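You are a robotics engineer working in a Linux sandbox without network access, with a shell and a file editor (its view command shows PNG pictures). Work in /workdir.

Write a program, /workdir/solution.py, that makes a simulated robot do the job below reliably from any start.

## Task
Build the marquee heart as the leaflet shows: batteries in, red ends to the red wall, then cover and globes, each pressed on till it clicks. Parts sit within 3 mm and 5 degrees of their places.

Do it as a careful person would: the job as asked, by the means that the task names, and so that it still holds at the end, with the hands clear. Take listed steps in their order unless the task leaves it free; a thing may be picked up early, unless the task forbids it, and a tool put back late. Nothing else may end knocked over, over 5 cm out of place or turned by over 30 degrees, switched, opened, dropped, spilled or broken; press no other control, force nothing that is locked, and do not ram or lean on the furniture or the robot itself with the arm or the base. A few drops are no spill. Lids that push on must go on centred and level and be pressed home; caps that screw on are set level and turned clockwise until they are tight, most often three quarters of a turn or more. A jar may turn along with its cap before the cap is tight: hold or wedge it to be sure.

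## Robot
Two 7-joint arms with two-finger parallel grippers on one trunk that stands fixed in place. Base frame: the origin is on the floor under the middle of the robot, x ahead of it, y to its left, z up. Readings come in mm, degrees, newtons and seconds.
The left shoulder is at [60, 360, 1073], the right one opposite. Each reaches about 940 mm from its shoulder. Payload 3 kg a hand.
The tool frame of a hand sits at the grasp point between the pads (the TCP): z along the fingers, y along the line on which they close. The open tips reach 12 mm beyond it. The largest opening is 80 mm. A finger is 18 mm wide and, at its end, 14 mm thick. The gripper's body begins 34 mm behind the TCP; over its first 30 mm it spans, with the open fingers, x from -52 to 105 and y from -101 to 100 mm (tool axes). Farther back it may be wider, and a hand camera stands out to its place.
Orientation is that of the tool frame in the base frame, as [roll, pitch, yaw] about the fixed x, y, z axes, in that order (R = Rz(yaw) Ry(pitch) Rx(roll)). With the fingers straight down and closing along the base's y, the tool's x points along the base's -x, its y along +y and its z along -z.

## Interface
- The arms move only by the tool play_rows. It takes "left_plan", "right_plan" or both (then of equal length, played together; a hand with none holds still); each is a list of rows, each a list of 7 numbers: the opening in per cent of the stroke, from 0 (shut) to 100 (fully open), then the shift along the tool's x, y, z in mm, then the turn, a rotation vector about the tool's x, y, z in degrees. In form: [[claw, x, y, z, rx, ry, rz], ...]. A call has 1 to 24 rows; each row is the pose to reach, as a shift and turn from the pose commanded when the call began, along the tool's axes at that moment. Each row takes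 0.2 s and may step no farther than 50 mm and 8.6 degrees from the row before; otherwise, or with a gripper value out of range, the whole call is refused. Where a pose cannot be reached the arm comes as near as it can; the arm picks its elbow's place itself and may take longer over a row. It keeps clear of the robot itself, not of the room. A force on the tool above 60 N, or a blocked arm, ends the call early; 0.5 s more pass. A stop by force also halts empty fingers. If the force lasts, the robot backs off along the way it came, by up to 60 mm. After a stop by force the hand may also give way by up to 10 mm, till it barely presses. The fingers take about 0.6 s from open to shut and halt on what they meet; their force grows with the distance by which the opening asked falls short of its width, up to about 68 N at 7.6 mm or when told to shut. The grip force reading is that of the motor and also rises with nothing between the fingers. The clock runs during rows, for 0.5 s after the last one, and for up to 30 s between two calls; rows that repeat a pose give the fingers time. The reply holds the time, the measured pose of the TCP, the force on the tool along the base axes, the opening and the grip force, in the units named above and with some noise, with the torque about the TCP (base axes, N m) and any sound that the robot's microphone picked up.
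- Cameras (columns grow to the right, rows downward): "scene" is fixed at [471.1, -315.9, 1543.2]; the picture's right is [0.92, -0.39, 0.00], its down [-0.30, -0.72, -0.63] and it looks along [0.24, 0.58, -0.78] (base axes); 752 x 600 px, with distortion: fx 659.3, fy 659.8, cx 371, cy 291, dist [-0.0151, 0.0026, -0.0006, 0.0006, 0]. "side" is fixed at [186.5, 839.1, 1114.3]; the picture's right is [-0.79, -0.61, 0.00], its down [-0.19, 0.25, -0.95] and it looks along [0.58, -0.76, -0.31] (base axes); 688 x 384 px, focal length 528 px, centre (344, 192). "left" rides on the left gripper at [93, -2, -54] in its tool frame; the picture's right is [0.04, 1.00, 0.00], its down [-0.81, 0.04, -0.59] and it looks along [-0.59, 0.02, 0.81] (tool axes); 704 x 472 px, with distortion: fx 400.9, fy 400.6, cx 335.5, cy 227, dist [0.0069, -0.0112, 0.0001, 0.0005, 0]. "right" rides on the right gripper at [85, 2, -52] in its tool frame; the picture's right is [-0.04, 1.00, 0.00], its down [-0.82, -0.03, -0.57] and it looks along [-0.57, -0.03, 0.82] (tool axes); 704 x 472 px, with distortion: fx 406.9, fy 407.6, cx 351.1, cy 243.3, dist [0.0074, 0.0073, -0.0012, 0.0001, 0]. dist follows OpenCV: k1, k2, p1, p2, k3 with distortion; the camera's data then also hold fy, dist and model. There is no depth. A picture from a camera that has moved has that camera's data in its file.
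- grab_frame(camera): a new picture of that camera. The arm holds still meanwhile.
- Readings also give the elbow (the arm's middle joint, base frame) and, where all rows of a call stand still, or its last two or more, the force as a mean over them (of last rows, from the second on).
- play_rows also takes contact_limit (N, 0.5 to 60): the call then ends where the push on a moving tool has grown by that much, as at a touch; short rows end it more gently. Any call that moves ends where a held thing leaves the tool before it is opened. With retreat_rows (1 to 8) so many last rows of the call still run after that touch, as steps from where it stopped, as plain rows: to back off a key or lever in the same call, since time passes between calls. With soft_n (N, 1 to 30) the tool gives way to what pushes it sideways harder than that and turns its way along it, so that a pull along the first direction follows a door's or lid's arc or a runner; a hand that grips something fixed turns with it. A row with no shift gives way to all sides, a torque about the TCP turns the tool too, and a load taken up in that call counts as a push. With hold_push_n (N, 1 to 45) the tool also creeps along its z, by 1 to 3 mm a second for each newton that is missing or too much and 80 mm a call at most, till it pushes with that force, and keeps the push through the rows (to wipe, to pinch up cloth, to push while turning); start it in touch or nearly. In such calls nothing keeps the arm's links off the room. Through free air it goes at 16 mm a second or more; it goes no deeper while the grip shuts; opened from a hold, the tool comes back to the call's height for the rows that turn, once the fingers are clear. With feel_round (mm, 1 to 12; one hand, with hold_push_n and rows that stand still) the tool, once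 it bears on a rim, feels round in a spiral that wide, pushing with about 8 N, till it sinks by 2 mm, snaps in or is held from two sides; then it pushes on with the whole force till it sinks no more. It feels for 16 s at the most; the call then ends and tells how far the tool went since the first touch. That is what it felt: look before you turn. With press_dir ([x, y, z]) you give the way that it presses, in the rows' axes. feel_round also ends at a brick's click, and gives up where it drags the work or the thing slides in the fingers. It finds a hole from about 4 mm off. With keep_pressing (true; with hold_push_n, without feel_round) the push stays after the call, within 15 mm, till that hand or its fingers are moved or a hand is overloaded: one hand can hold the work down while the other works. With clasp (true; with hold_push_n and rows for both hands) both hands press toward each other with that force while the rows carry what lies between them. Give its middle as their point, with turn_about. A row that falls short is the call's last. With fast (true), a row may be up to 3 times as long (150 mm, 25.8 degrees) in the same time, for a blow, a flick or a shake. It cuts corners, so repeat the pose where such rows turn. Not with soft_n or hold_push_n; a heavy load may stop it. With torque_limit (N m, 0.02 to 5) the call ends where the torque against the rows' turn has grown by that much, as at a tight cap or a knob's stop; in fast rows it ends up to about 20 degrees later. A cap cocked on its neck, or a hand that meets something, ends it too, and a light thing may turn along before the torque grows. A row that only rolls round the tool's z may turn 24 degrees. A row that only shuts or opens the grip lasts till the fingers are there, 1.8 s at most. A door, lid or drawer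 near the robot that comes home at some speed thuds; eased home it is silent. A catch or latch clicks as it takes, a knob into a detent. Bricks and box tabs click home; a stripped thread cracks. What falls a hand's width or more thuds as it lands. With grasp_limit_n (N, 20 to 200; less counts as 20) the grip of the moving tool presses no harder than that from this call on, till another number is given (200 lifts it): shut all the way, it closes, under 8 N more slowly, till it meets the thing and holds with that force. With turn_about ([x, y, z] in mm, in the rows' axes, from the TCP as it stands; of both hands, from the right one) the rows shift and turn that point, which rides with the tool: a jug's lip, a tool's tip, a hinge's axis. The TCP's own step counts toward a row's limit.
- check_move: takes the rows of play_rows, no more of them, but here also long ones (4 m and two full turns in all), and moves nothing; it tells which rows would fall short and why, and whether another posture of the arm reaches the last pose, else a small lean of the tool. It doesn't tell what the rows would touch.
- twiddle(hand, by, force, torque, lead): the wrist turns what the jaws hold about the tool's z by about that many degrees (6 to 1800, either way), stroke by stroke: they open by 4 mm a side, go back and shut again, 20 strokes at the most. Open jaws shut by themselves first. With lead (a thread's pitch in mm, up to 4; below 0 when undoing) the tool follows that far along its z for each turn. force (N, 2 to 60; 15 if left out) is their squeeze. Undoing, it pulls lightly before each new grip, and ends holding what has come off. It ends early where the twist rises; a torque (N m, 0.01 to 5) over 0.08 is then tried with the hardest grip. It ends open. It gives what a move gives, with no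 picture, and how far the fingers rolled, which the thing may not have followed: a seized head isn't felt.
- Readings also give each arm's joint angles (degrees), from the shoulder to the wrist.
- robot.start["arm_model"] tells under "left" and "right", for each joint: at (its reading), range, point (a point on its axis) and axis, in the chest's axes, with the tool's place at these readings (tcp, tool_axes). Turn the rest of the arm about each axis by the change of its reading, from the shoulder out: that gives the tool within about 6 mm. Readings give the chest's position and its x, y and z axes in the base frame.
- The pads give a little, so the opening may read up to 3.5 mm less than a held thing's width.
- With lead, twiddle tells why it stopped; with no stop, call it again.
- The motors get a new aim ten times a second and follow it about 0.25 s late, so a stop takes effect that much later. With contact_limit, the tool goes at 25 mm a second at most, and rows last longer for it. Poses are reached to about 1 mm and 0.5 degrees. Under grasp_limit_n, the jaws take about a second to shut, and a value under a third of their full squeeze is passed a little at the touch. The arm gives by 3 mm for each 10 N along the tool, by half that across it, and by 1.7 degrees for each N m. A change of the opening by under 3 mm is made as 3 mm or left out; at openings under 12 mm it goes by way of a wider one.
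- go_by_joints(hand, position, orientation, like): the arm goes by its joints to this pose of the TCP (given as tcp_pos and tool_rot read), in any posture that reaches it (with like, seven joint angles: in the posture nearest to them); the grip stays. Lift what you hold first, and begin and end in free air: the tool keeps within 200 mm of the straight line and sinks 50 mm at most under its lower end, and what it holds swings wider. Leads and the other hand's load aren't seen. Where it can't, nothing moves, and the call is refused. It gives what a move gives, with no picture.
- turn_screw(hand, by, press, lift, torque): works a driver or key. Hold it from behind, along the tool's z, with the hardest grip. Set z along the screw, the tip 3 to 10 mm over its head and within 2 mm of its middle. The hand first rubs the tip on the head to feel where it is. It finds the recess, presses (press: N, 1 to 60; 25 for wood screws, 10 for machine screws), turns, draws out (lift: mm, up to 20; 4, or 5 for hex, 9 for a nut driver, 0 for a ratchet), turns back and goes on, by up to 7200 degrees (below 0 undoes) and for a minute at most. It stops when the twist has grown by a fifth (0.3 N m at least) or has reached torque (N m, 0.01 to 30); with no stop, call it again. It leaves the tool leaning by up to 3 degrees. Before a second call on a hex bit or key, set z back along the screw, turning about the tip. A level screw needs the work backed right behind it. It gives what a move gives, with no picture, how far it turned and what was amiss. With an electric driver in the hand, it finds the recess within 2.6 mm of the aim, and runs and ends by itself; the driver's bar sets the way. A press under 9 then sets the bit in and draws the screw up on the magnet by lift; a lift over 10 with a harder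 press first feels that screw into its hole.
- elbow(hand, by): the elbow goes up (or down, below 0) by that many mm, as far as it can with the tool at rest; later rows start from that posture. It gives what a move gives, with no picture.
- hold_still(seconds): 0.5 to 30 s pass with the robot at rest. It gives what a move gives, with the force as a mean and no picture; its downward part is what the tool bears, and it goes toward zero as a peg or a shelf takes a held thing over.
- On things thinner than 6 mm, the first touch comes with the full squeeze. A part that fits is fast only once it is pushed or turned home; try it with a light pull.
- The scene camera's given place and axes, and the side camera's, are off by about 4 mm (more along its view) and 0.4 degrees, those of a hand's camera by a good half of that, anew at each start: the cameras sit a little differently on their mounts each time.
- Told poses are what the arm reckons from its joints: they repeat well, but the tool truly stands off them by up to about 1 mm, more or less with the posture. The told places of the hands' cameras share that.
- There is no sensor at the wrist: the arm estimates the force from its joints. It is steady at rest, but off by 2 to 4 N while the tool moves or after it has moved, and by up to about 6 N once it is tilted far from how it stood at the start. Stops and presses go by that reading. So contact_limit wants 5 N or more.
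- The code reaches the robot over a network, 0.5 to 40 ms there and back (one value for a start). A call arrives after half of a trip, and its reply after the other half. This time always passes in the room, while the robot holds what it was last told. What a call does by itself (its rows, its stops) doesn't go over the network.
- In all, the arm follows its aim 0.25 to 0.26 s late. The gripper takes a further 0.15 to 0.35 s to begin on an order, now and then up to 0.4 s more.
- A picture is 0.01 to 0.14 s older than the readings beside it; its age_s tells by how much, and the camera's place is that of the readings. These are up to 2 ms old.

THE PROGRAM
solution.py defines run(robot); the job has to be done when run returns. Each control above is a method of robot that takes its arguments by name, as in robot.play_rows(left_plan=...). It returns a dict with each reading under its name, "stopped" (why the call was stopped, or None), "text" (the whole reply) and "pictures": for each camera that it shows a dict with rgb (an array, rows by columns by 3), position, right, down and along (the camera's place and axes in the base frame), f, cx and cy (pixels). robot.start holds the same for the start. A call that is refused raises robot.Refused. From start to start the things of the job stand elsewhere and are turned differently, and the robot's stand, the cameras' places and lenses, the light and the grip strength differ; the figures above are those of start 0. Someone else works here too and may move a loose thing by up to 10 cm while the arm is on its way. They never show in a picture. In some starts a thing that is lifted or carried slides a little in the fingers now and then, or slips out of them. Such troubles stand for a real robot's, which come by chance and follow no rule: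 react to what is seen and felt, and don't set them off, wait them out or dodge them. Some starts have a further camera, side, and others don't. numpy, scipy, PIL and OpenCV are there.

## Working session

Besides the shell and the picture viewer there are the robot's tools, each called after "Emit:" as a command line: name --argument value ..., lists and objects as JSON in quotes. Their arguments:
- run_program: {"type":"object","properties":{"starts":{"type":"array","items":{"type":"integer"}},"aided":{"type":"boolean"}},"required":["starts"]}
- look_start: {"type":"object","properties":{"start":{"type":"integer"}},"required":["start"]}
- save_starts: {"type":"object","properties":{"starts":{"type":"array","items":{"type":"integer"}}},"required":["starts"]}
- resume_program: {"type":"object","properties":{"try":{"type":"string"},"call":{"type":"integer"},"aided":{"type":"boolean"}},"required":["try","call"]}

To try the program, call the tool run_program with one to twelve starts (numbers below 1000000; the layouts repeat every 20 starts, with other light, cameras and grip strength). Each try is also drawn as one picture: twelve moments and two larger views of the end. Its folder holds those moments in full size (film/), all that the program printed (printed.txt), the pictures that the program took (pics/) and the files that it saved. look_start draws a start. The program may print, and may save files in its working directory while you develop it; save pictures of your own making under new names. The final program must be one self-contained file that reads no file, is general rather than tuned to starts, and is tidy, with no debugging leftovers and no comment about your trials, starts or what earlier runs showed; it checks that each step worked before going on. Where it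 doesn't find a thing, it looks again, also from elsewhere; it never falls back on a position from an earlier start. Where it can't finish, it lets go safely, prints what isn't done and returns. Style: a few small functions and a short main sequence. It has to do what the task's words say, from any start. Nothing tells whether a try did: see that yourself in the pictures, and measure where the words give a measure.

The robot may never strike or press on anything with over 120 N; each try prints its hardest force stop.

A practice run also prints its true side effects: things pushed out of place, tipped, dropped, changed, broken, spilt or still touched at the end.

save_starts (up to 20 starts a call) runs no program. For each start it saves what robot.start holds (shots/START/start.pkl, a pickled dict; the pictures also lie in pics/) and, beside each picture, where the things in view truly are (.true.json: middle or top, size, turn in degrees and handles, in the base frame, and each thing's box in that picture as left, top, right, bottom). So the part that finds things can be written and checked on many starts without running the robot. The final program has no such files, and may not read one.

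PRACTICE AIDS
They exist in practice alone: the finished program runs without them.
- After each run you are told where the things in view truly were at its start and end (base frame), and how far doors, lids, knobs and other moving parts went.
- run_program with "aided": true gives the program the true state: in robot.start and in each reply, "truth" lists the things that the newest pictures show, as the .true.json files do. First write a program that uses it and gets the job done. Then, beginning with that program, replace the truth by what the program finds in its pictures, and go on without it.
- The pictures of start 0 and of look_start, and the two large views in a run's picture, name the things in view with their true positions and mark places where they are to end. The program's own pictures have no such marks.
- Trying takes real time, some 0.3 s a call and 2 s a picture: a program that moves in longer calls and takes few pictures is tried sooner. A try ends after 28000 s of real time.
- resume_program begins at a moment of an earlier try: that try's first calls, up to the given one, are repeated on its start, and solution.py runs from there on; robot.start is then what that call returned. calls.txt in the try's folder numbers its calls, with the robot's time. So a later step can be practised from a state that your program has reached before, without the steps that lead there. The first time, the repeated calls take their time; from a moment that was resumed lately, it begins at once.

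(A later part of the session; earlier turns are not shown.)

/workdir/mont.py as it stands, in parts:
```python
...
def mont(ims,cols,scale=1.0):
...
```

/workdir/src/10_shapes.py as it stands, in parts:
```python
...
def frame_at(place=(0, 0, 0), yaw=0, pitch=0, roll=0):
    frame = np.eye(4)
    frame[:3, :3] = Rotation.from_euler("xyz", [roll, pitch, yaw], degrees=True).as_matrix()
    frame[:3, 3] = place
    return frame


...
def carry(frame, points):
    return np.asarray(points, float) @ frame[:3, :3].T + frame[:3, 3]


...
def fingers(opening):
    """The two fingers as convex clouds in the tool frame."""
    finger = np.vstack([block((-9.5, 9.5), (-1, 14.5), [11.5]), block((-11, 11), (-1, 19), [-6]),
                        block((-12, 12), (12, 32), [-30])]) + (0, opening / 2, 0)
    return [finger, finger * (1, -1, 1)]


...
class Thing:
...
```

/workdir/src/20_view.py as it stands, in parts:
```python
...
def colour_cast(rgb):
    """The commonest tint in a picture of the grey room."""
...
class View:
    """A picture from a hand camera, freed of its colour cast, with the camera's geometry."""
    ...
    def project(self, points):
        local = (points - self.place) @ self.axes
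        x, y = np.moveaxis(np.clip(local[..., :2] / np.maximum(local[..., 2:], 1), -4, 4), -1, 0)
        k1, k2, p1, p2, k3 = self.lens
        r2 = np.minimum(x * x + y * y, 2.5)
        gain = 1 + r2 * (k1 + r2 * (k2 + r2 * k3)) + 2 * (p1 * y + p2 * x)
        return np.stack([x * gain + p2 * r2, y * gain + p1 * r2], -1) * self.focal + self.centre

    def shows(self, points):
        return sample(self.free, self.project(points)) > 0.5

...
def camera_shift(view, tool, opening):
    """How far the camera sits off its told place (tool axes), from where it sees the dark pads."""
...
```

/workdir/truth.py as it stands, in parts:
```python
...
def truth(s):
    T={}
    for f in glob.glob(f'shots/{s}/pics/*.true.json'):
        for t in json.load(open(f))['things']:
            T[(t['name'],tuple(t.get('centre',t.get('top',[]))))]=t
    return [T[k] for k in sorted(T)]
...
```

View /workdir/tmp/a.png

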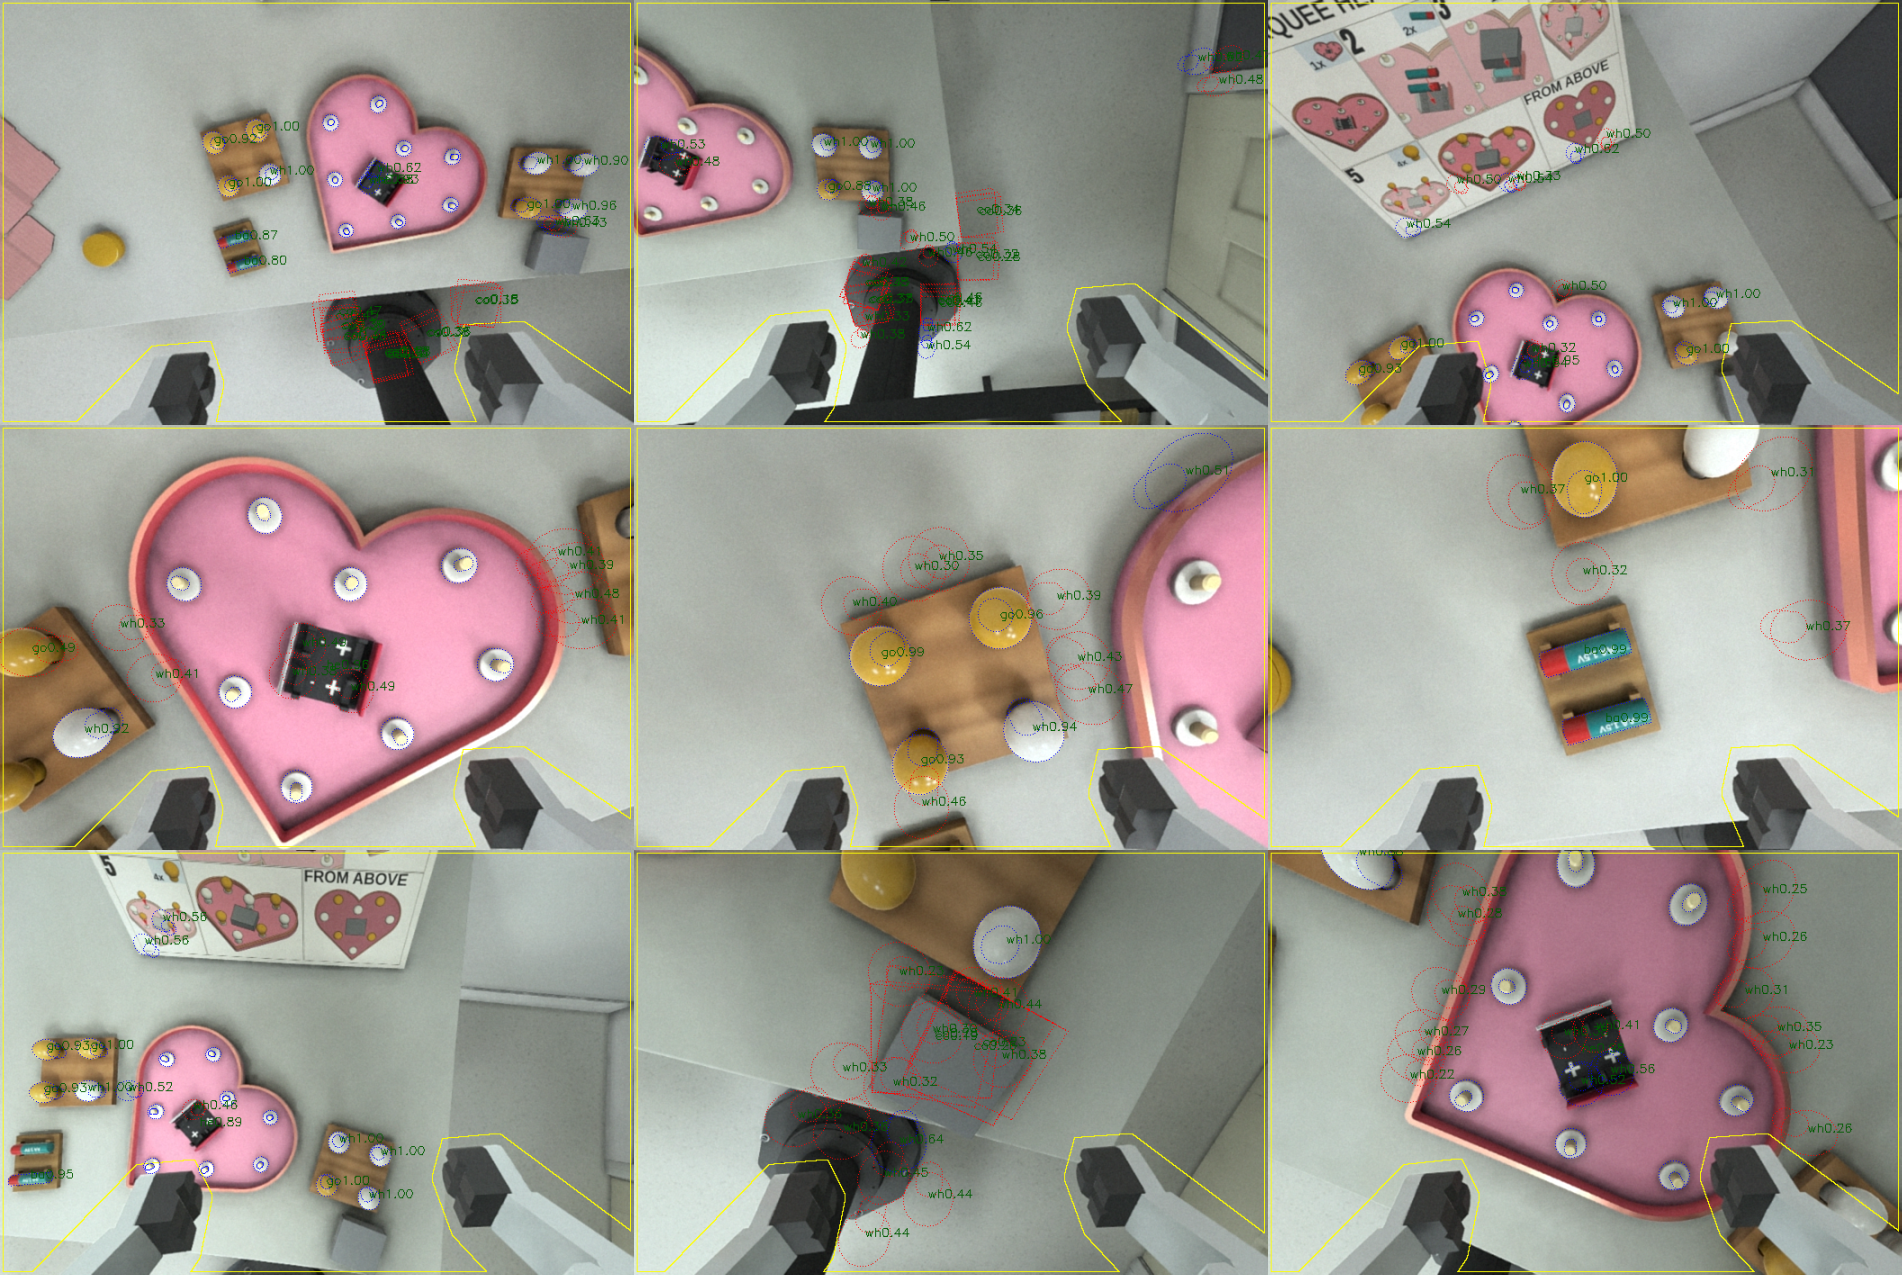

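```bash
cd /workdir && ls . src dev runs && cat src/10_shapes.py src/20_view.py src/30_find.py
```

```text
.:
dev
mont.py
pics
runs
shots
solution.py
src
start0
tmp
truth.py

dev:
base0.py
c1.py
cam.py
fit0.py
m1.py
m2.py
m3.py
m4.py
t1.py

runs:
003_start4
004_start4
005_start40
005_start41
005_start42
005_start43
005_start44
005_start45
005_start46
005_start47
005_start48
005_start49

src:
10_shapes.py
20_view.py
30_find.py
"""Builds the marquee heart: two batteries, their cover, four white and four gold globes.

Lengths are in mm and angles in degrees; a frame is a 4 x 4 matrix. The hand cameras find each
thing by its colour and then fit its outline to the edges in the picture.
"""
from collections import namedtuple
from dataclasses import dataclass
from itertools import product

import cv2
import numpy as np
from numpy.linalg import inv, norm
from scipy.ndimage import gaussian_filter1d
from scipy.spatial.transform import Rotation


class Miss(Exception):
    """A step did not work out; it may be tried again."""


# ---------------------------------------------------------------- frames and shapes

def frame_at(place=(0, 0, 0), yaw=0, pitch=0, roll=0):
    frame = np.eye(4)
    frame[:3, :3] = Rotation.from_euler("xyz", [roll, pitch, yaw], degrees=True).as_matrix()
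    frame[:3, 3] = place
    return frame


def hand_at(place, heading, lean):
    """A tool frame with its fingers down and its camera toward the heading, raised by the lean."""
    return frame_at(place, heading, -lean, 180)


def moved(frame, shift, turn=(0, 0, 0)):
    """The frame shifted, and turned about its own origin, in the base's axes."""
    result = frame.copy()
    result[:3, :3] = Rotation.from_rotvec(turn, degrees=True).as_matrix() @ frame[:3, :3]
    result[:3, 3] += shift
    return result


def raised(frame, height):
    return moved(frame, (0, 0, height))


def carry(frame, points):
    return np.asarray(points, float) @ frame[:3, :3].T + frame[:3, 3]


def bearing(vector):
    return np.degrees(np.arctan2(vector[1], vector[0]))


def wrapped(angle, middle=0):
    return (angle - middle + 180) % 360 + middle - 180


def turn_between(start, end):
    return Rotation.from_matrix(start[:3, :3].T @ end[:3, :3]).as_rotvec(degrees=True)


def ring(radius, count=40):
    angles = np.linspace(0, 2 * np.pi, count, endpoint=False)
    return radius * np.c_[np.cos(angles), np.sin(angles), 0 * angles]


def lathe(*profile):
    return np.vstack([ring(radius) + (0, 0, z) for radius, z in profile])


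def block(xs, ys, zs):
    return np.array(list(product(xs, ys, zs)), float)


# The kit at its nominal size; the cameras measure its true scale. The heart's frame lies on the
# table under its middle, with y toward the notch. A battery's x points to its red end. A globe's
# origin is the middle of its ball, with the neck along -z.
FLOOR, DISC_TOP, PEG_TOP, RIM_TOP = 11.3, 14.7, 24.1, 25.5
BALL, NECK, GLOBE_IN_HOLDER, BATTERY_ON_REST = 14.15, 24.0, 29.6, 14.3
COVER_HALF = np.array([31.42, 27.46, 11.08])
BAYS = np.array([(0, 17.0, 22.1), (0, -10.4, 22.1)])
COVER_SEAT = np.array([0, 3.3, FLOOR + COVER_HALF[2]])
SOCKETS = np.array([(0, -80, 0), (54.9, -27.95, 0), (102.45, 31.9, 0), (62.6, 85.85, 0),
                    (0, 58.5, 0), (-62.6, 85.85, 0), (-102.45, 31.9, 0), (-54.9, -27.95, 0)])
LOBE = [(62 + 68 * np.cos(a), 46 + 68 * np.sin(a), 0) for a in np.radians(range(-44, 156, 8))]
HEART_OUTLINE = np.vstack([[(0, -115, 0)], LOBE, np.array(LOBE)[::-1] * (-1, 1, 1)])

# A solid is a convex cloud of points. Its edge tells how light, redness and yellowness change
# across its outline: one row for a change of known sign, several for any change.
Solid = namedtuple("Solid", "points edge")
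TO_LIGHT, TO_PINK, FROM_YELLOW = [(1, 0, 0)], [(0, 1, 0)], [(0, 0.3, -1)]
ANY_EDGE, HUE_EDGE = np.eye(3), np.diag([0.25, 1, 0.7])
GLOBE = [lathe(*[(BALL * np.cos(a), BALL * np.sin(a)) for a in np.radians(range(-90, 91, 9))]),
         lathe((8, -11.5), (8, -NECK))]
SOLIDS = {
    "battery": [Solid(lathe((6.83, -23.85), (6.83, 22.5))[:, ::-1], HUE_EDGE)],
    "cover": [Solid(block((-1, 1), (-1, 1), [1]) * COVER_HALF, ANY_EDGE),
              Solid(block((-1, 1), (-1, 1), (-1, 1)) * COVER_HALF, 0.8 * ANY_EDGE)],
    "white": [Solid(points, ANY_EDGE) for points in GLOBE],
    "gold": [Solid(points, ANY_EDGE) for points in GLOBE],
    "heart": [Solid(lathe((3.8, DISC_TOP), (3.8, PEG_TOP - 0.7), (3.1, PEG_TOP)) + socket, FROM_YELLOW)
              for socket in SOCKETS]
    + [Solid(lathe((10.33, FLOOR), (10.33, DISC_TOP)) + socket, TO_PINK) for socket in SOCKETS],
}


def fingers(opening):
    """The two fingers as convex clouds in the tool frame."""
    finger = np.vstack([block((-9.5, 9.5), (-1, 14.5), [11.5]), block((-11, 11), (-1, 19), [-6]),
                        block((-12, 12), (12, 32), [-30])]) + (0, opening / 2, 0)
    return [finger, finger * (1, -1, 1)]


@dataclass(eq=False)
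class Thing:
    kind: str
    frame: np.ndarray
    scale: float
    match: float = 0.0

    @property
    def place(self):
        return self.frame[:3, 3]

    def at(self, points):
        return carry(self.frame, self.scale * np.asarray(points, float))

    def clouds(self):
        return [self.at(solid.points) for solid in SOLIDS[self.kind]]

    def put(self, frame):
        return Thing(self.kind, frame, self.scale, self.match)


# ---------------------------------------------------------------- pictures

def sample(image, pixels, outside=0):
    flat = np.asarray(pixels, np.float32).reshape(-1, 2)
    rows = np.resize(flat, (len(flat) // 1000 + 1, 1000, 2))
    values = cv2.remap(image, rows, None, cv2.INTER_LINEAR, borderValue=outside)
    return values.reshape(-1, *image.shape[2:])[:len(flat)].reshape(pixels.shape[:-1] + image.shape[2:])


def colour_cast(rgb):
    """The commonest tint in a picture of the grey room."""
    pixels = rgb[::4, ::4].reshape(-1, 3) + 1.0
    pixels = pixels[(pixels.max(1) < 250) & (pixels.min(1) > 40)]
    tints = np.log(pixels / pixels[:, 1:2])
    cast = np.median(tints, 0)
    for _ in range(3):
        cast = np.median(tints[np.argsort(norm(tints - cast, axis=1))[:len(tints) // 2]], 0)
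    return np.exp(cast)


class View:
    """A picture from a hand camera, freed of its colour cast, with the camera's geometry."""

    def __init__(self, picture, shift, cast, hidden):
        axes = np.array([picture["right"], picture["down"], picture["along"]]).T
        self.axes = Rotation.from_matrix(axes).as_matrix()
        self.place = np.array(picture["position"]) + shift
        self.focal = np.array([picture["f"], picture.get("fy", picture["f"])])
        self.centre = np.array([picture["cx"], picture["cy"]])
        self.lens = picture.get("dist", np.zeros(5))
        self.size = np.array(picture["rgb"].shape[1::-1])
        rgb = np.minimum(picture["rgb"] / cast, 255 / cast.max()).astype(np.float32)
        r, g, b = cv2.split(cv2.GaussianBlur(rgb, (0, 0), 0.7) + 8)
        self.colour = cv2.merge([(r + g + b) / 3, r - g, g - b])
        self.light, self.red, self.yellow = g, np.log(r / g), np.log(g / b)
        self.free = np.ones(g.shape, np.float32)
        for cloud in hidden:
            cv2.fillConvexPoly(self.free, cv2.convexHull(self.project(cloud).astype(np.int32)), 0)
        self.free = cv2.erode(self.free, np.ones((7, 7)), borderValue=0)

    def project(self, points):
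        local = (points - self.place) @ self.axes
        x, y = np.moveaxis(np.clip(local[..., :2] / np.maximum(local[..., 2:], 1), -4, 4), -1, 0)
        k1, k2, p1, p2, k3 = self.lens
        r2 = np.minimum(x * x + y * y, 2.5)
        gain = 1 + r2 * (k1 + r2 * (k2 + r2 * k3)) + 2 * (p1 * y + p2 * x)
        return np.stack([x * gain + p2 * r2, y * gain + p1 * r2], -1) * self.focal + self.centre

    def shows(self, points):
        return sample(self.free, self.project(points)) > 0.5

    def mask(self, name):
        red, yellow = self.red, self.yellow
        return {"pink": (red > 0.17) & (red - 0.7 * yellow > 0.17),
                "red": red > 0.62,
                "teal": red < -0.22,
                "gold": (yellow > 0.45) & (yellow > 1.8 * red),
                "wood": (red > 0.1) & (yellow > 0.17),
                "white": (abs(red) < 0.13) & (abs(yellow) < 0.16)}[name].astype(np.float32)

    def share(self, name, points):
        """How many of the points show this colour, of those that can be seen."""
        seen = self.shows(points)
        return (sample(self.mask(name), self.project(points)) * seen).sum(-1) / np.maximum(seen.sum(-1), 1)

    def grid(self, height, cell):
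        """Points on a level plane under the camera."""
        span = np.arange(-1, 1, cell / (1.3 * (self.place[2] - height))) * 1.3 * (self.place[2] - height)
        middle = self.place + self.axes[:, 2] * (height - self.place[2]) / min(self.axes[2, 2], -0.6)
        xs = middle[0] + span
        return np.stack(np.meshgrid(xs[(xs > 330) & (xs < 1030)], middle[1] + span, height), -1)[:, :, 0]


# ---------------------------------------------------------------- fitting outlines to edges

def outline(view, cloud):
    """Points along the outline of a convex cloud, with their pixels and outward normals."""
    pixels = view.project(cloud)
    first = cv2.convexHull(pixels.astype(np.float32), returnPoints=False)[:, 0]
    second = np.roll(first, -1)
    sides = pixels[second] - pixels[first]
    lengths = norm(sides, axis=1) + 1e-9
    ends = np.cumsum(lengths)
    along = np.linspace(0, ends[-1], int(np.clip(ends[-1] / 3, 24, 400)), endpoint=False)
    side = np.searchsorted(ends, along)
    back = ((ends[side] - along) / lengths[side])[:, None]
    points = cloud[first[side]] * back + cloud[second[side]] * (1 - back)
    return points, view.project(points), sides[side, ::-1] * (1, -1) / lengths[side, None]


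def covered(pixels, edge_pixels, normals):
    return (pixels @ normals.T - (edge_pixels * normals).sum(1)).max(1) < 2


def nearest_edges(view, pixels, normals, edge, reach):
    """How far along each normal the best edge lies, and how strong it is."""
    steps = np.arange(-np.ceil(reach) - 2, np.ceil(reach) + 2.1, 0.5)
    lines = np.clip(pixels[:, None] + steps[:, None] * normals[:, None], 0, view.size - 1)
    slope = 2 * gaussian_filter1d(sample(view.colour, lines) @ np.transpose(edge), 1.6, axis=1, order=1)
    slope = slope[..., 0] if len(edge) == 1 else norm(slope, axis=2)
    before, here, after, steps = slope[:, 3:-5], slope[:, 4:-4], slope[:, 5:-3], steps[4:-4]
    peaks = np.where((here >= before) & (here >= after), np.maximum(here, 0), 0)
    best = np.arange(len(pixels)), (np.sqrt(peaks) / (1 + (steps / reach) ** 2)).argmax(1)
    bend = np.minimum(before[best] + after[best] - 2 * here[best], -1e-6)
    return steps[best[1]] + np.clip((before[best] - after[best]) / bend, -1, 1) / 4, peaks[best]


def edge_samples(view, thing, solids, hidden, reach):
    """For each visible outline point: the point, its normal, the edge's pixel and its strength."""
    outlines = [outline(view, thing.at(solid.points)) for solid in solids]
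    screens = [outline(view, cloud) for cloud in hidden]
    rows = [np.zeros((0, 8))]
    for i, (points, pixels, normals) in enumerate(outlines):
        seen = view.shows(points)
        others = [outlines[j] for j, solid in enumerate(solids)
                  if j < i or (j > i and solid.edge is solids[i].edge)]
        for other in others + screens if seen.any() else []:
            seen &= ~covered(pixels, *other[1:])
        if seen.any():
            points, pixels, normals = points[seen], pixels[seen], normals[seen]
            offsets, strengths = nearest_edges(view, pixels, normals, solids[i].edge, reach)
            rows.append(np.c_[points, normals, pixels + offsets[:, None] * normals, strengths])
    return np.vstack(rows)


def fit(views, guess, slack, reach=5.0, hidden=(), solids=None):
    """Moves the guess till its outline lies on edges; match is the share of it that does.

    slack: how far the guess may be off along and about the base's x, y and z, and in scale.
    """
    def changed(change):
        return Thing(guess.kind, moved(guess.frame, change[:3], change[3:6]), guess.scale * (1 + change[6]))

    def misses(change):
        return np.concatenate([((view.project(changed(change).at(points)) - rows[:, 5:7]) * rows[:, 3:5]).sum(1)
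                               for view, points, rows in zip(views, local, found)])

    change, stiffness = np.zeros(7), np.diag(1 / np.maximum(slack, 1e-5) ** 2)
    pixels_per_mm = views[0].focal[0] / norm(guess.place - views[0].place)
    for window in np.geomspace(max(reach * pixels_per_mm, 3), 2.5, 5):
        thing = changed(change)
        found = [edge_samples(view, thing, solids or SOLIDS[guess.kind], hidden, window) for view in views]
        local = [carry(inv(thing.frame), rows[:, :3]) / thing.scale for rows in found]
        strengths = np.concatenate([rows[:, 7] for rows in found])
        if len(strengths) < 12:
            return Thing(guess.kind, guess.frame, guess.scale)
        start, errors = change, misses(change)
        slopes = np.array([misses(change + step) - errors for step in 1e-4 * np.eye(7)]).T / 1e-4
        for width in np.geomspace(window, window / 5, 6):
            left = errors + slopes @ (change - start)
            weighted = slopes.T * (np.clip(strengths / 4, 0, 1) ** 2 / (1 + (left / width) ** 2) ** 2)
            change = change - np.linalg.solve(weighted @ slopes + stiffness, weighted @ left + stiffness @ change)
    thing = changed(change)
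    thing.match = np.mean((abs(misses(change)) < 1.2) & (strengths > 1.5))
    return thing


def camera_shift(view, tool, opening):
    """How far the camera sits off its told place (tool axes), from where it sees the dark pads."""
    pad = block((-9.2, 9.2), (0, 9.5), (-5, 9.55)) + (0, opening / 2, 0)
    inner = block((-11, 11), (-opening / 2 - 2, opening / 2 + 2), (-7, 13))
    back = block((-12, -6), (-opening, opening), (-9, -4))
    pads = fit([view], Thing("pads", tool, 1), (3, 3, 3, 0, 0, 0, 0), 7, [carry(tool, inner), carry(tool, back)],
               [Solid(pad, TO_LIGHT), Solid(pad * (1, -1, 1), TO_LIGHT)])
    return tool[:3, :3].T @ (tool[:3, 3] - pads.place), pads.match


# ---------------------------------------------------------------- finding things

ON_TABLE = (10, 10, 0.7, 0, 0, 10, 0)


def peaks(score, least, spacing, count=12):
    top = (score >= cv2.dilate(score, np.ones((spacing, spacing)))) & (score > least)
    chosen = []
    for index in sorted(map(tuple, np.argwhere(top)), key=lambda index: -score[index]):
        if len(chosen) < count and all(norm(np.subtract(index, other)) > spacing / 2 for other in chosen):
            chosen.append(index)
    return chosen


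def search(view, mask, shape, height, cell, yaws, least):
    """Frames at which a level shape is filled by the mask and its surroundings are not."""
    grid = view.grid(height, cell)
    top = sample((2 * mask - 1) * view.free, view.project(grid))
    half = int(norm(shape, axis=1).max() / cell) + 6
    scores = []
    for yaw in yaws:
        inner = np.zeros((2 * half + 1, 2 * half + 1), np.float32)
        cv2.fillPoly(inner, [np.rint(carry(frame_at(yaw=yaw), shape)[:, :2] / cell + half).astype(np.int32)], 1)
        outer = cv2.dilate(inner, cv2.getStructuringElement(cv2.MORPH_ELLIPSE, (11, 11))) - inner
        kernel = 0.6 * inner / inner.sum() - 0.4 * outer / outer.sum()
        scores.append(cv2.filter2D(top, -1, kernel, borderType=cv2.BORDER_CONSTANT))
    best = np.argmax(scores, 0)
    return [frame_at(grid[index], yaws[best[index]]) for index in peaks(np.max(scores, 0), least, half)]


def rectangle(half_x, half_y):
    return np.array([(1, 1, 0), (-1, 1, 0), (-1, -1, 0), (1, -1, 0)]) * (half_x, half_y, 0)


def find_heart(view, table, scale, height_slack):
    frames = search(view, view.mask("pink"), scale * HEART_OUTLINE, table + RIM_TOP, 4, range(0, 360, 6), 0.4)
    hearts = [fit([view], Thing("heart", moved(frame, (0, 0, -RIM_TOP), (0, 0, turn)), scale),
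                  (15, 15, height_slack, 0, 0, 8, 0), 14) for frame in frames[:2] for turn in (-4, 0, 4)]
    hearts = [heart for heart in hearts if heart.match > 0.5 and view.shows(heart.at(SOCKETS)).sum() > 4]
    return max(hearts, key=lambda heart: heart.match, default=None)


def find_batteries(view, heart):
    found = []
    height = heart.at((0, 0, BATTERY_ON_REST))[2]
    for frame in search(view, view.mask("teal"), rectangle(16, 6.5), height, 1.5, range(0, 180, 10), 0.3):
        ends = [frame @ frame_at(yaw=yaw) @ frame_at((7, 0, 0)) for yaw in (0, 180)]
        reds = [view.share("red", carry(end, ring(4) + (16, 0, 0))) for end in ends]
        if max(reds) > 0.3:
            found.append(fit([view], Thing("battery", ends[np.argmax(reds)], heart.scale), ON_TABLE, 3))
    return found


def find_covers(view, heart):
    small = cv2.resize(np.minimum(view.light, 255).astype(np.uint8), None, fx=0.25, fy=0.25)
    width = int(28 * view.focal[0] / (view.place[2] - heart.place[2])) | 1
    table = cv2.morphologyEx(cv2.medianBlur(small, 9), cv2.MORPH_CLOSE, np.ones((width, width)))
    shade = view.light / cv2.resize(table, tuple(view.size))
    shape, height = heart.scale * rectangle(*COVER_HALF[:2]), heart.at(1.5 * COVER_HALF)[2]
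    found = []
    for limit in (0.68, 0.84):
        mask = view.mask("white") * ((shade > 0.33) & (shade < limit))
        for frame, yaw in product(search(view, mask, shape, height, 2.5, range(0, 180, 10), 0.5)[:4], (0, 90)):
            frame = moved(frame, (0, 0, -heart.scale * COVER_HALF[2] / 2), (0, 0, yaw))
            found.append(fit([view], Thing("cover", frame, heart.scale), ON_TABLE, 8))
    return found


def ball_rim(view, centres, radius, count=20):
    """Points round balls, as the camera sees them."""
    rays = centres - view.place
    across = np.cross(rays, view.axes[:, 1])
    upward = np.cross(rays, across)
    axes = np.stack([across, upward], -2)
    return centres[..., None, :] + ring(radius, count)[:, :2] @ (axes / norm(axes, axis=-1, keepdims=True))


def globe_colour(view, centre):
    inside = np.vstack([ball_rim(view, centre, radius) for radius in (4, 8, 11)])
    return next((name for name in ("gold", "white") if view.share(name, inside) > 0.7), None)


def find_globes(view, heart):
    grid = view.grid(heart.at((0, 0, GLOBE_IN_HOLDER))[2], 2)
    likely = sample(np.maximum(view.mask("gold"), view.mask("white")) * view.free, view.project(grid)) > 0.5
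    inner, outer = (view.project(ball_rim(view, grid[likely], heart.scale * BALL + step)) for step in (-2.5, 2))
    step = norm(sample(view.colour, inner) - sample(view.colour, outer), axis=-1)
    score = np.zeros(likely.shape, np.float32)
    score[likely] = (np.sqrt(np.clip(step / 50, 0, 1)) * sample(view.free, outer)).mean(1)
    found = []
    for index in peaks(score, 0.5, 11, 30):
        colour = globe_colour(view, grid[index])
        if colour:
            found.append(fit([view], Thing(colour, frame_at(grid[index]), heart.scale),
                             (10, 10, 8, 0, 0, 0, 0), 3, solids=SOLIDS[colour][:1]))
    return found
```

```bash
cd /workdir && cat dev/base0.py dev/t1.py solution.py truth.py mont.py
```

```text
import numpy as np, cv2, pickle
from scipy.spatial.transform import Rotation as Ro

def tool_axes(heading, lean=0.0):
    """heading: direction (deg) in which the camera side (tool x) points; lean>0 raises the camera side."""
    return (Ro.from_euler('z', heading, degrees=True) * Ro.from_euler('y', -lean, degrees=True) * Ro.from_euler('x', 180, degrees=True)).as_matrix()

class Arm:
    def __init__(s, robot, side, st):
        s.robot, s.side, s.st = robot, side, st
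        s.claw = min(100, st['r'][side+'_grip_width']/0.8)
    def get(s, k): return np.array(s.st['r'][s.side+'_'+k], float)
    @property
    def pos(s): return s.get('tcp_pos')
    @property
    def rot(s): return Ro.from_euler('xyz', s.get('tool_rot'), degrees=True).as_matrix()
    def play(s, rows, **kw):
        r = s.robot.play_rows(**{s.side+'_plan': [[float(v) for v in row] for row in rows]}, **kw)
        s.st['r'] = r
        return r
    def move(s, pos, rot=None, step=35, **kw):
        rot = s.rot if rot is None else rot
        while True:
            d = s.rot.T @ (np.asarray(pos, float) - s.pos)
            w = Ro.from_matrix(s.rot.T @ rot).as_rotvec(degrees=True)
            n = int(max(1, np.ceil(np.linalg.norm(d)/step), np.ceil(np.linalg.norm(w)/8)))
            r = s.play([[s.claw, *(d*k/n), *(w*k/n)] for k in range(1, min(n, 24)+1)], **kw)
            if n <= 24 or r['stopped']: return r
    def grip(s, mm, **kw):
        s.claw = mm/0.8
        return s.play([[s.claw,0,0,0,0,0,0]], **kw)
    def look(s, cam=None):
        cam = cam or s.side
        r = s.robot.grab_frame(camera=cam)
        return r['pictures'][cam], r
    def show(s, tag=''):
        r = s.st['r']
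        np.set_printoptions(suppress=True,precision=2,linewidth=200)
        print(tag, 't', r['t'], s.pos, s.get('tool_rot'), 'F', s.get('wrist_force'), 'w', s.get('grip_width'), s.get('grip_force'), r['stopped'] or '', {k:v for k,v in r.items() if k not in ('t','text','pictures','stopped','truth','arm_model') and not k.startswith(('left_','right_','chest','left joints','right joints'))} or '')
import sys,glob,pickle,time; sys.path.insert(0,'.')
exec(''.join(open(f).read() for f in sorted(glob.glob('src/[123]*.py'))))
from truth import truth,start
from mont import mont
np.set_printoptions(precision=1,suppress=True,linewidth=170)
def draw(v,rgb,things,k=1):
    im=cv2.resize(rgb[:,:,::-1],None,fx=k,fy=k,interpolation=cv2.INTER_CUBIC)
    e=cv2.resize((v.free-cv2.erode(v.free,np.ones((3,3)))),None,fx=k,fy=k)>.7; im[e]=(0,255,255)
    for t in things:
        for c in t.clouds():
            for p in outline(v,c)[1]: cv2.circle(im,tuple(np.rint((p+.5)*k-.5).astype(int)),0 if k==1 else 1,(255,0,0) if t.match>.5 else (0,0,255),-1)
        cv2.putText(im,f'{t.kind[:2]}{t.match:.2f}',tuple((v.project(t.place)*k).astype(int)),0,.45,(0,90,0),1)
    return im
if __name__=='__main__':
  if sys.argv[1]=='pads':
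    D=[]
    for s in range(40):
        st=start(s)
        for h in ('left','right'):
            p=st['pictures'][h]; r=st[h+'_tool_rot']; tool=frame_at(st[h+'_tcp_pos'],r[2],r[1],r[0])
            d,m=camera_shift(View(p,0,colour_cast(p['rgb']),[]),tool,80); D.append([*d,m])
    D=np.array(D); np.set_printoptions(precision=2); print(D.mean(0),D.std(0),np.sort(D[:,3])[:10])
    for s in range(40,50):
        L=pickle.load(open(f'runs/005_start{s}/log.pkl','rb'))
        for h in ('left','right'):
            D=[]
            for l in L:
                if l['side']!=h: continue
                tool=np.eye(4);tool[:3,:3]=l['rot'];tool[:3,3]=l['pos']
                d,m=camera_shift(View(l['pic'],0,np.ones(3),[]),tool,l['w']); D.append([*d,m])
            print(s,h,np.median(D,0),np.ptp(D,axis=0))
  else:
    ims=[]
    for s in map(int,sys.argv[1:]):
        L=pickle.load(open(f'runs/005_start{s}/log.pkl','rb')); T=truth(s%20)+truth(s%20+20)+[t for l in L for t in l['truth']]
        H=[t for t in T if t['name']=='marquee heart'][0]; sc=H['size'][0]/265
        heart=Thing('heart',frame_at(np.array(H['centre'])-[0,0,12.75*sc],H['yaw']),sc); cal={}
        for l in L:
            tool=np.eye(4);tool[:3,:3]=l['rot'];tool[:3,3]=l['pos']; p=l['pic']
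            if l['side'] not in cal:
                c=colour_cast(p['rgb']); cal[l['side']]=c,camera_shift(View(p,0,c,[]),tool,l['w'])[0]
            c,d=cal[l['side']]; v=View(p,tool[:3,:3]@d,c,[carry(tool,f) for f in fingers(l['w'])])
            t0=time.time(); h=find_heart(v,740,1.02,25); t1=time.time()
            F=([h] if h else [])+find_batteries(v,heart)+find_covers(v,heart); t2=time.time(); F+=find_globes(v,heart); t3=time.time()
            out=[]
            for t in F:
                n={'heart':'marquee heart','cover':'battery cover','white':'white globe','gold':'gold globe'}.get(t.kind,t.kind)
                e=min(norm(t.place[:2]-x['centre'][:2]) for x in T if x['name']==n)
                if (e>8 and t.match>.45) or (e<=8 and (t.match<.7 and t.kind!='cover')): out.append(f'{t.kind}:{t.match:.2f}/{e:.0f}')
            for x in {tuple(x['centre'][:2]):x for x in truth(s%20)}.values():
                k={'marquee heart':'heart','battery cover':'cover','white globe':'white','gold globe':'gold','battery':'battery'}.get(x['name'])
                if k and v.shows(ring(x['size'][0]/2)+x['centre']).all() and not any(t.kind==k and t.match>.6 and norm(t.place[:2]-x['centre'][:2])<15 for t in F): out.append('MISSED '+k)
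            print(s,l['tag'],f'{t1-t0:.1f} {t2-t1:.1f} {t3-t2:.1f}',*out)
            ims.append(draw(v,p['rgb'],F))
    cv2.imwrite('tmp/a.png',mont(ims[:9],3,.9))
import numpy as np, cv2, pickle
from scipy.spatial.transform import Rotation as Ro

def tool_axes(heading, lean=0.0):
    """heading: direction (deg) in which the camera side (tool x) points; lean>0 raises the camera side."""
    return (Ro.from_euler('z', heading, degrees=True) * Ro.from_euler('y', -lean, degrees=True) * Ro.from_euler('x', 180, degrees=True)).as_matrix()

class Arm:
    def __init__(s, robot, side, st):
        s.robot, s.side, s.st = robot, side, st
        s.claw = min(100, st['r'][side+'_grip_width']/0.8)
    def get(s, k): return np.array(s.st['r'][s.side+'_'+k], float)
    @property
    def pos(s): return s.get('tcp_pos')
    @property
    def rot(s): return Ro.from_euler('xyz', s.get('tool_rot'), degrees=True).as_matrix()
    def play(s, rows, **kw):
        r = s.robot.play_rows(**{s.side+'_plan': [[float(v) for v in row] for row in rows]}, **kw)
        s.st['r'] = r
        return r
    def move(s, pos, rot=None, step=35, **kw):
        rot = s.rot if rot is None else rot
        while True:
            d = s.rot.T @ (np.asarray(pos, float) - s.pos)
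            w = Ro.from_matrix(s.rot.T @ rot).as_rotvec(degrees=True)
            n = int(max(1, np.ceil(np.linalg.norm(d)/step), np.ceil(np.linalg.norm(w)/8)))
            r = s.play([[s.claw, *(d*k/n), *(w*k/n)] for k in range(1, min(n, 24)+1)], **kw)
            if n <= 24 or r['stopped']: return r
    def grip(s, mm, **kw):
        s.claw = mm/0.8
        return s.play([[s.claw,0,0,0,0,0,0]], **kw)
    def look(s, cam=None):
        cam = cam or s.side
        r = s.robot.grab_frame(camera=cam)
        return r['pictures'][cam], r
    def show(s, tag=''):
        r = s.st['r']
        np.set_printoptions(suppress=True,precision=2,linewidth=200)
        print(tag, 't', r['t'], s.pos, s.get('tool_rot'), 'F', s.get('wrist_force'), 'w', s.get('grip_width'), s.get('grip_force'), r['stopped'] or '', {k:v for k,v in r.items() if k not in ('t','text','pictures','stopped','truth','arm_model') and not k.startswith(('left_','right_','chest','left joints','right joints'))} or '')
def run(robot):
    st = {'r': robot.start}
    L, R = Arm(robot,'left',st), Arm(robot,'right',st)
    log=[]; T={}
    def shot(a,tag):
        p,r=a.look(); log.append(dict(tag=tag,side=a.side,pic={k:v for k,v in p.items()},pos=a.pos,rot=a.rot,w=float(a.get('grip_width')),truth=r['truth'],q=a.get('joint angles')))
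        for t in r['truth']:
            if 'centre' in t: T[(t['name'],tuple(t['centre']))]=t
    for a,s in ((L,1),(R,-1)):
        a.move([560,330*s,1120],tool_axes(180))
    for a,s in ((L,1),(R,-1)):
        a.move([620,330*s,1150],tool_axes(90*s)); a.move([700,230*s,1150],tool_axes(0,18)); shot(a,'survey')
    for a,o,s in ((L,R,1),(R,L,-1)):
        o.move([620,-520*s,1150],tool_axes(0,18))
        a.move([740,40*s,1150],tool_axes(-15*s,45)); shot(a,'far')
        for t in list(T.values()):
            c=np.array(t['centre']); d=c[:2]-[60,360*s]; h=np.degrees(np.arctan2(d[1],d[0])); u=np.r_[d/np.linalg.norm(d),0]
            if t['name']=='marquee heart':
                a.move(c+[0,0,130]-u*20,tool_axes(h,25)); shot(a,'heart')
            elif t['name'] in('globe holder','battery cover','battery rest') and (c[1]-[x for x in T.values() if x['name']=='marquee heart'][0]['centre'][1])*s>0:
                a.move(c+[0,0,100]-u*10,tool_axes(h,20)); shot(a,t['name'])
        a.move([650,300*s,1100])
    pickle.dump(log,open('log.pkl','wb'))
import json,glob,pickle
def truth(s):
    T={}
    for f in glob.glob(f'shots/{s}/pics/*.true.json'):
        for t in json.load(open(f))['things']:
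            T[(t['name'],tuple(t.get('centre',t.get('top',[]))))]=t
    return [T[k] for k in sorted(T)]
def start(s): return pickle.load(open(f'shots/{s}/start.pkl','rb'))
import cv2,numpy as np,sys
def mont(ims,cols,scale=1.0):
    ims=[cv2.resize(i,None,fx=scale,fy=scale,interpolation=cv2.INTER_AREA if scale<1 else cv2.INTER_CUBIC) for i in ims]
    h=max(i.shape[0] for i in ims);w=max(i.shape[1] for i in ims)
    rows=(len(ims)+cols-1)//cols
    o=np.zeros((rows*h,cols*w,3),np.uint8)
    for k,i in enumerate(ims):
        if i.ndim==2: i=np.dstack([i]*3)
        o[k//cols*h:k//cols*h+i.shape[0],k%cols*w:k%cols*w+i.shape[1]]=i
    return o
if __name__=='__main__':
    cv2.imwrite(sys.argv[1],mont([cv2.imread(f) for f in sys.argv[4:]],int(sys.argv[2]),float(sys.argv[3])))
```

View /workdir/start0/pics/000_scene.png

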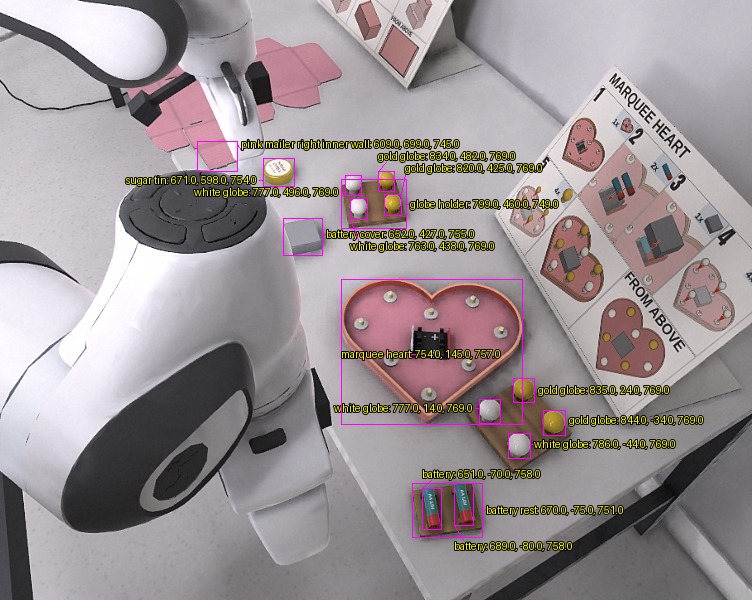

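```bash
cd /workdir && cat > dev/t2.py <<'E'
import sys; sys.path.insert(0,'.'); sys.path.insert(0,'dev')
from t1 import *
def views(s):
    L=pickle.load(open(f'runs/005_start{s}/log.pkl','rb')); T=[t for l in L for t in l['truth']]+truth(s%20)+truth(s%20+20)
    H=[t for t in T if t['name']=='marquee heart'][0]; sc=H['size'][0]/265
    heart=Thing('heart',frame_at(np.array(H['centre'])-[0,0,12.75*sc],H['yaw']),sc); cal={}
    C=[t for t in T if t['name']=='battery cover'][0]
    for l in L:
        tool=np.eye(4);tool[:3,:3]=l['rot'];tool[:3,3]=l['pos']; p=l['pic']
        if l['side'] not in cal:
            c=colour_cast(p['rgb']); cal[l['side']]=c,camera_shift(View(p,0,c,[]),tool,l['w'])[0]
        c,d=cal[l['side']]; v=View(p,tool[:3,:3]@d,c,[carry(tool,f) for f in fingers(l['w'])])
        yield l,v,heart,C
if __name__=='__main__':
    ims=[]
    for s in range(40,50):
        for l,v,heart,C in views(s):
            c=np.array(C['centre'],float)
            if l['tag'] in('survey','battery cover') and v.shows(c[None]).all():
                px=v.project(c); k=v.focal[0]/norm(c-v.place)*110
                M=np.array([[125/k,0,125-px[0]*125/k],[0,125/k,125-px[1]*125/k]])
                im=cv2.warpAffine(l['pic']['rgb'][:,:,::-1].copy(),M,(250,250),flags=cv2.INTER_CUBIC); cv2.putText(im,f"{s} {l['tag']}",(2,14),0,.45,(0,0,255),1); ims.append(im)
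    cv2.imwrite('tmp/a.png',mont(ims,6))
E
python3 dev/t2.py
```

```text
(no output)
```

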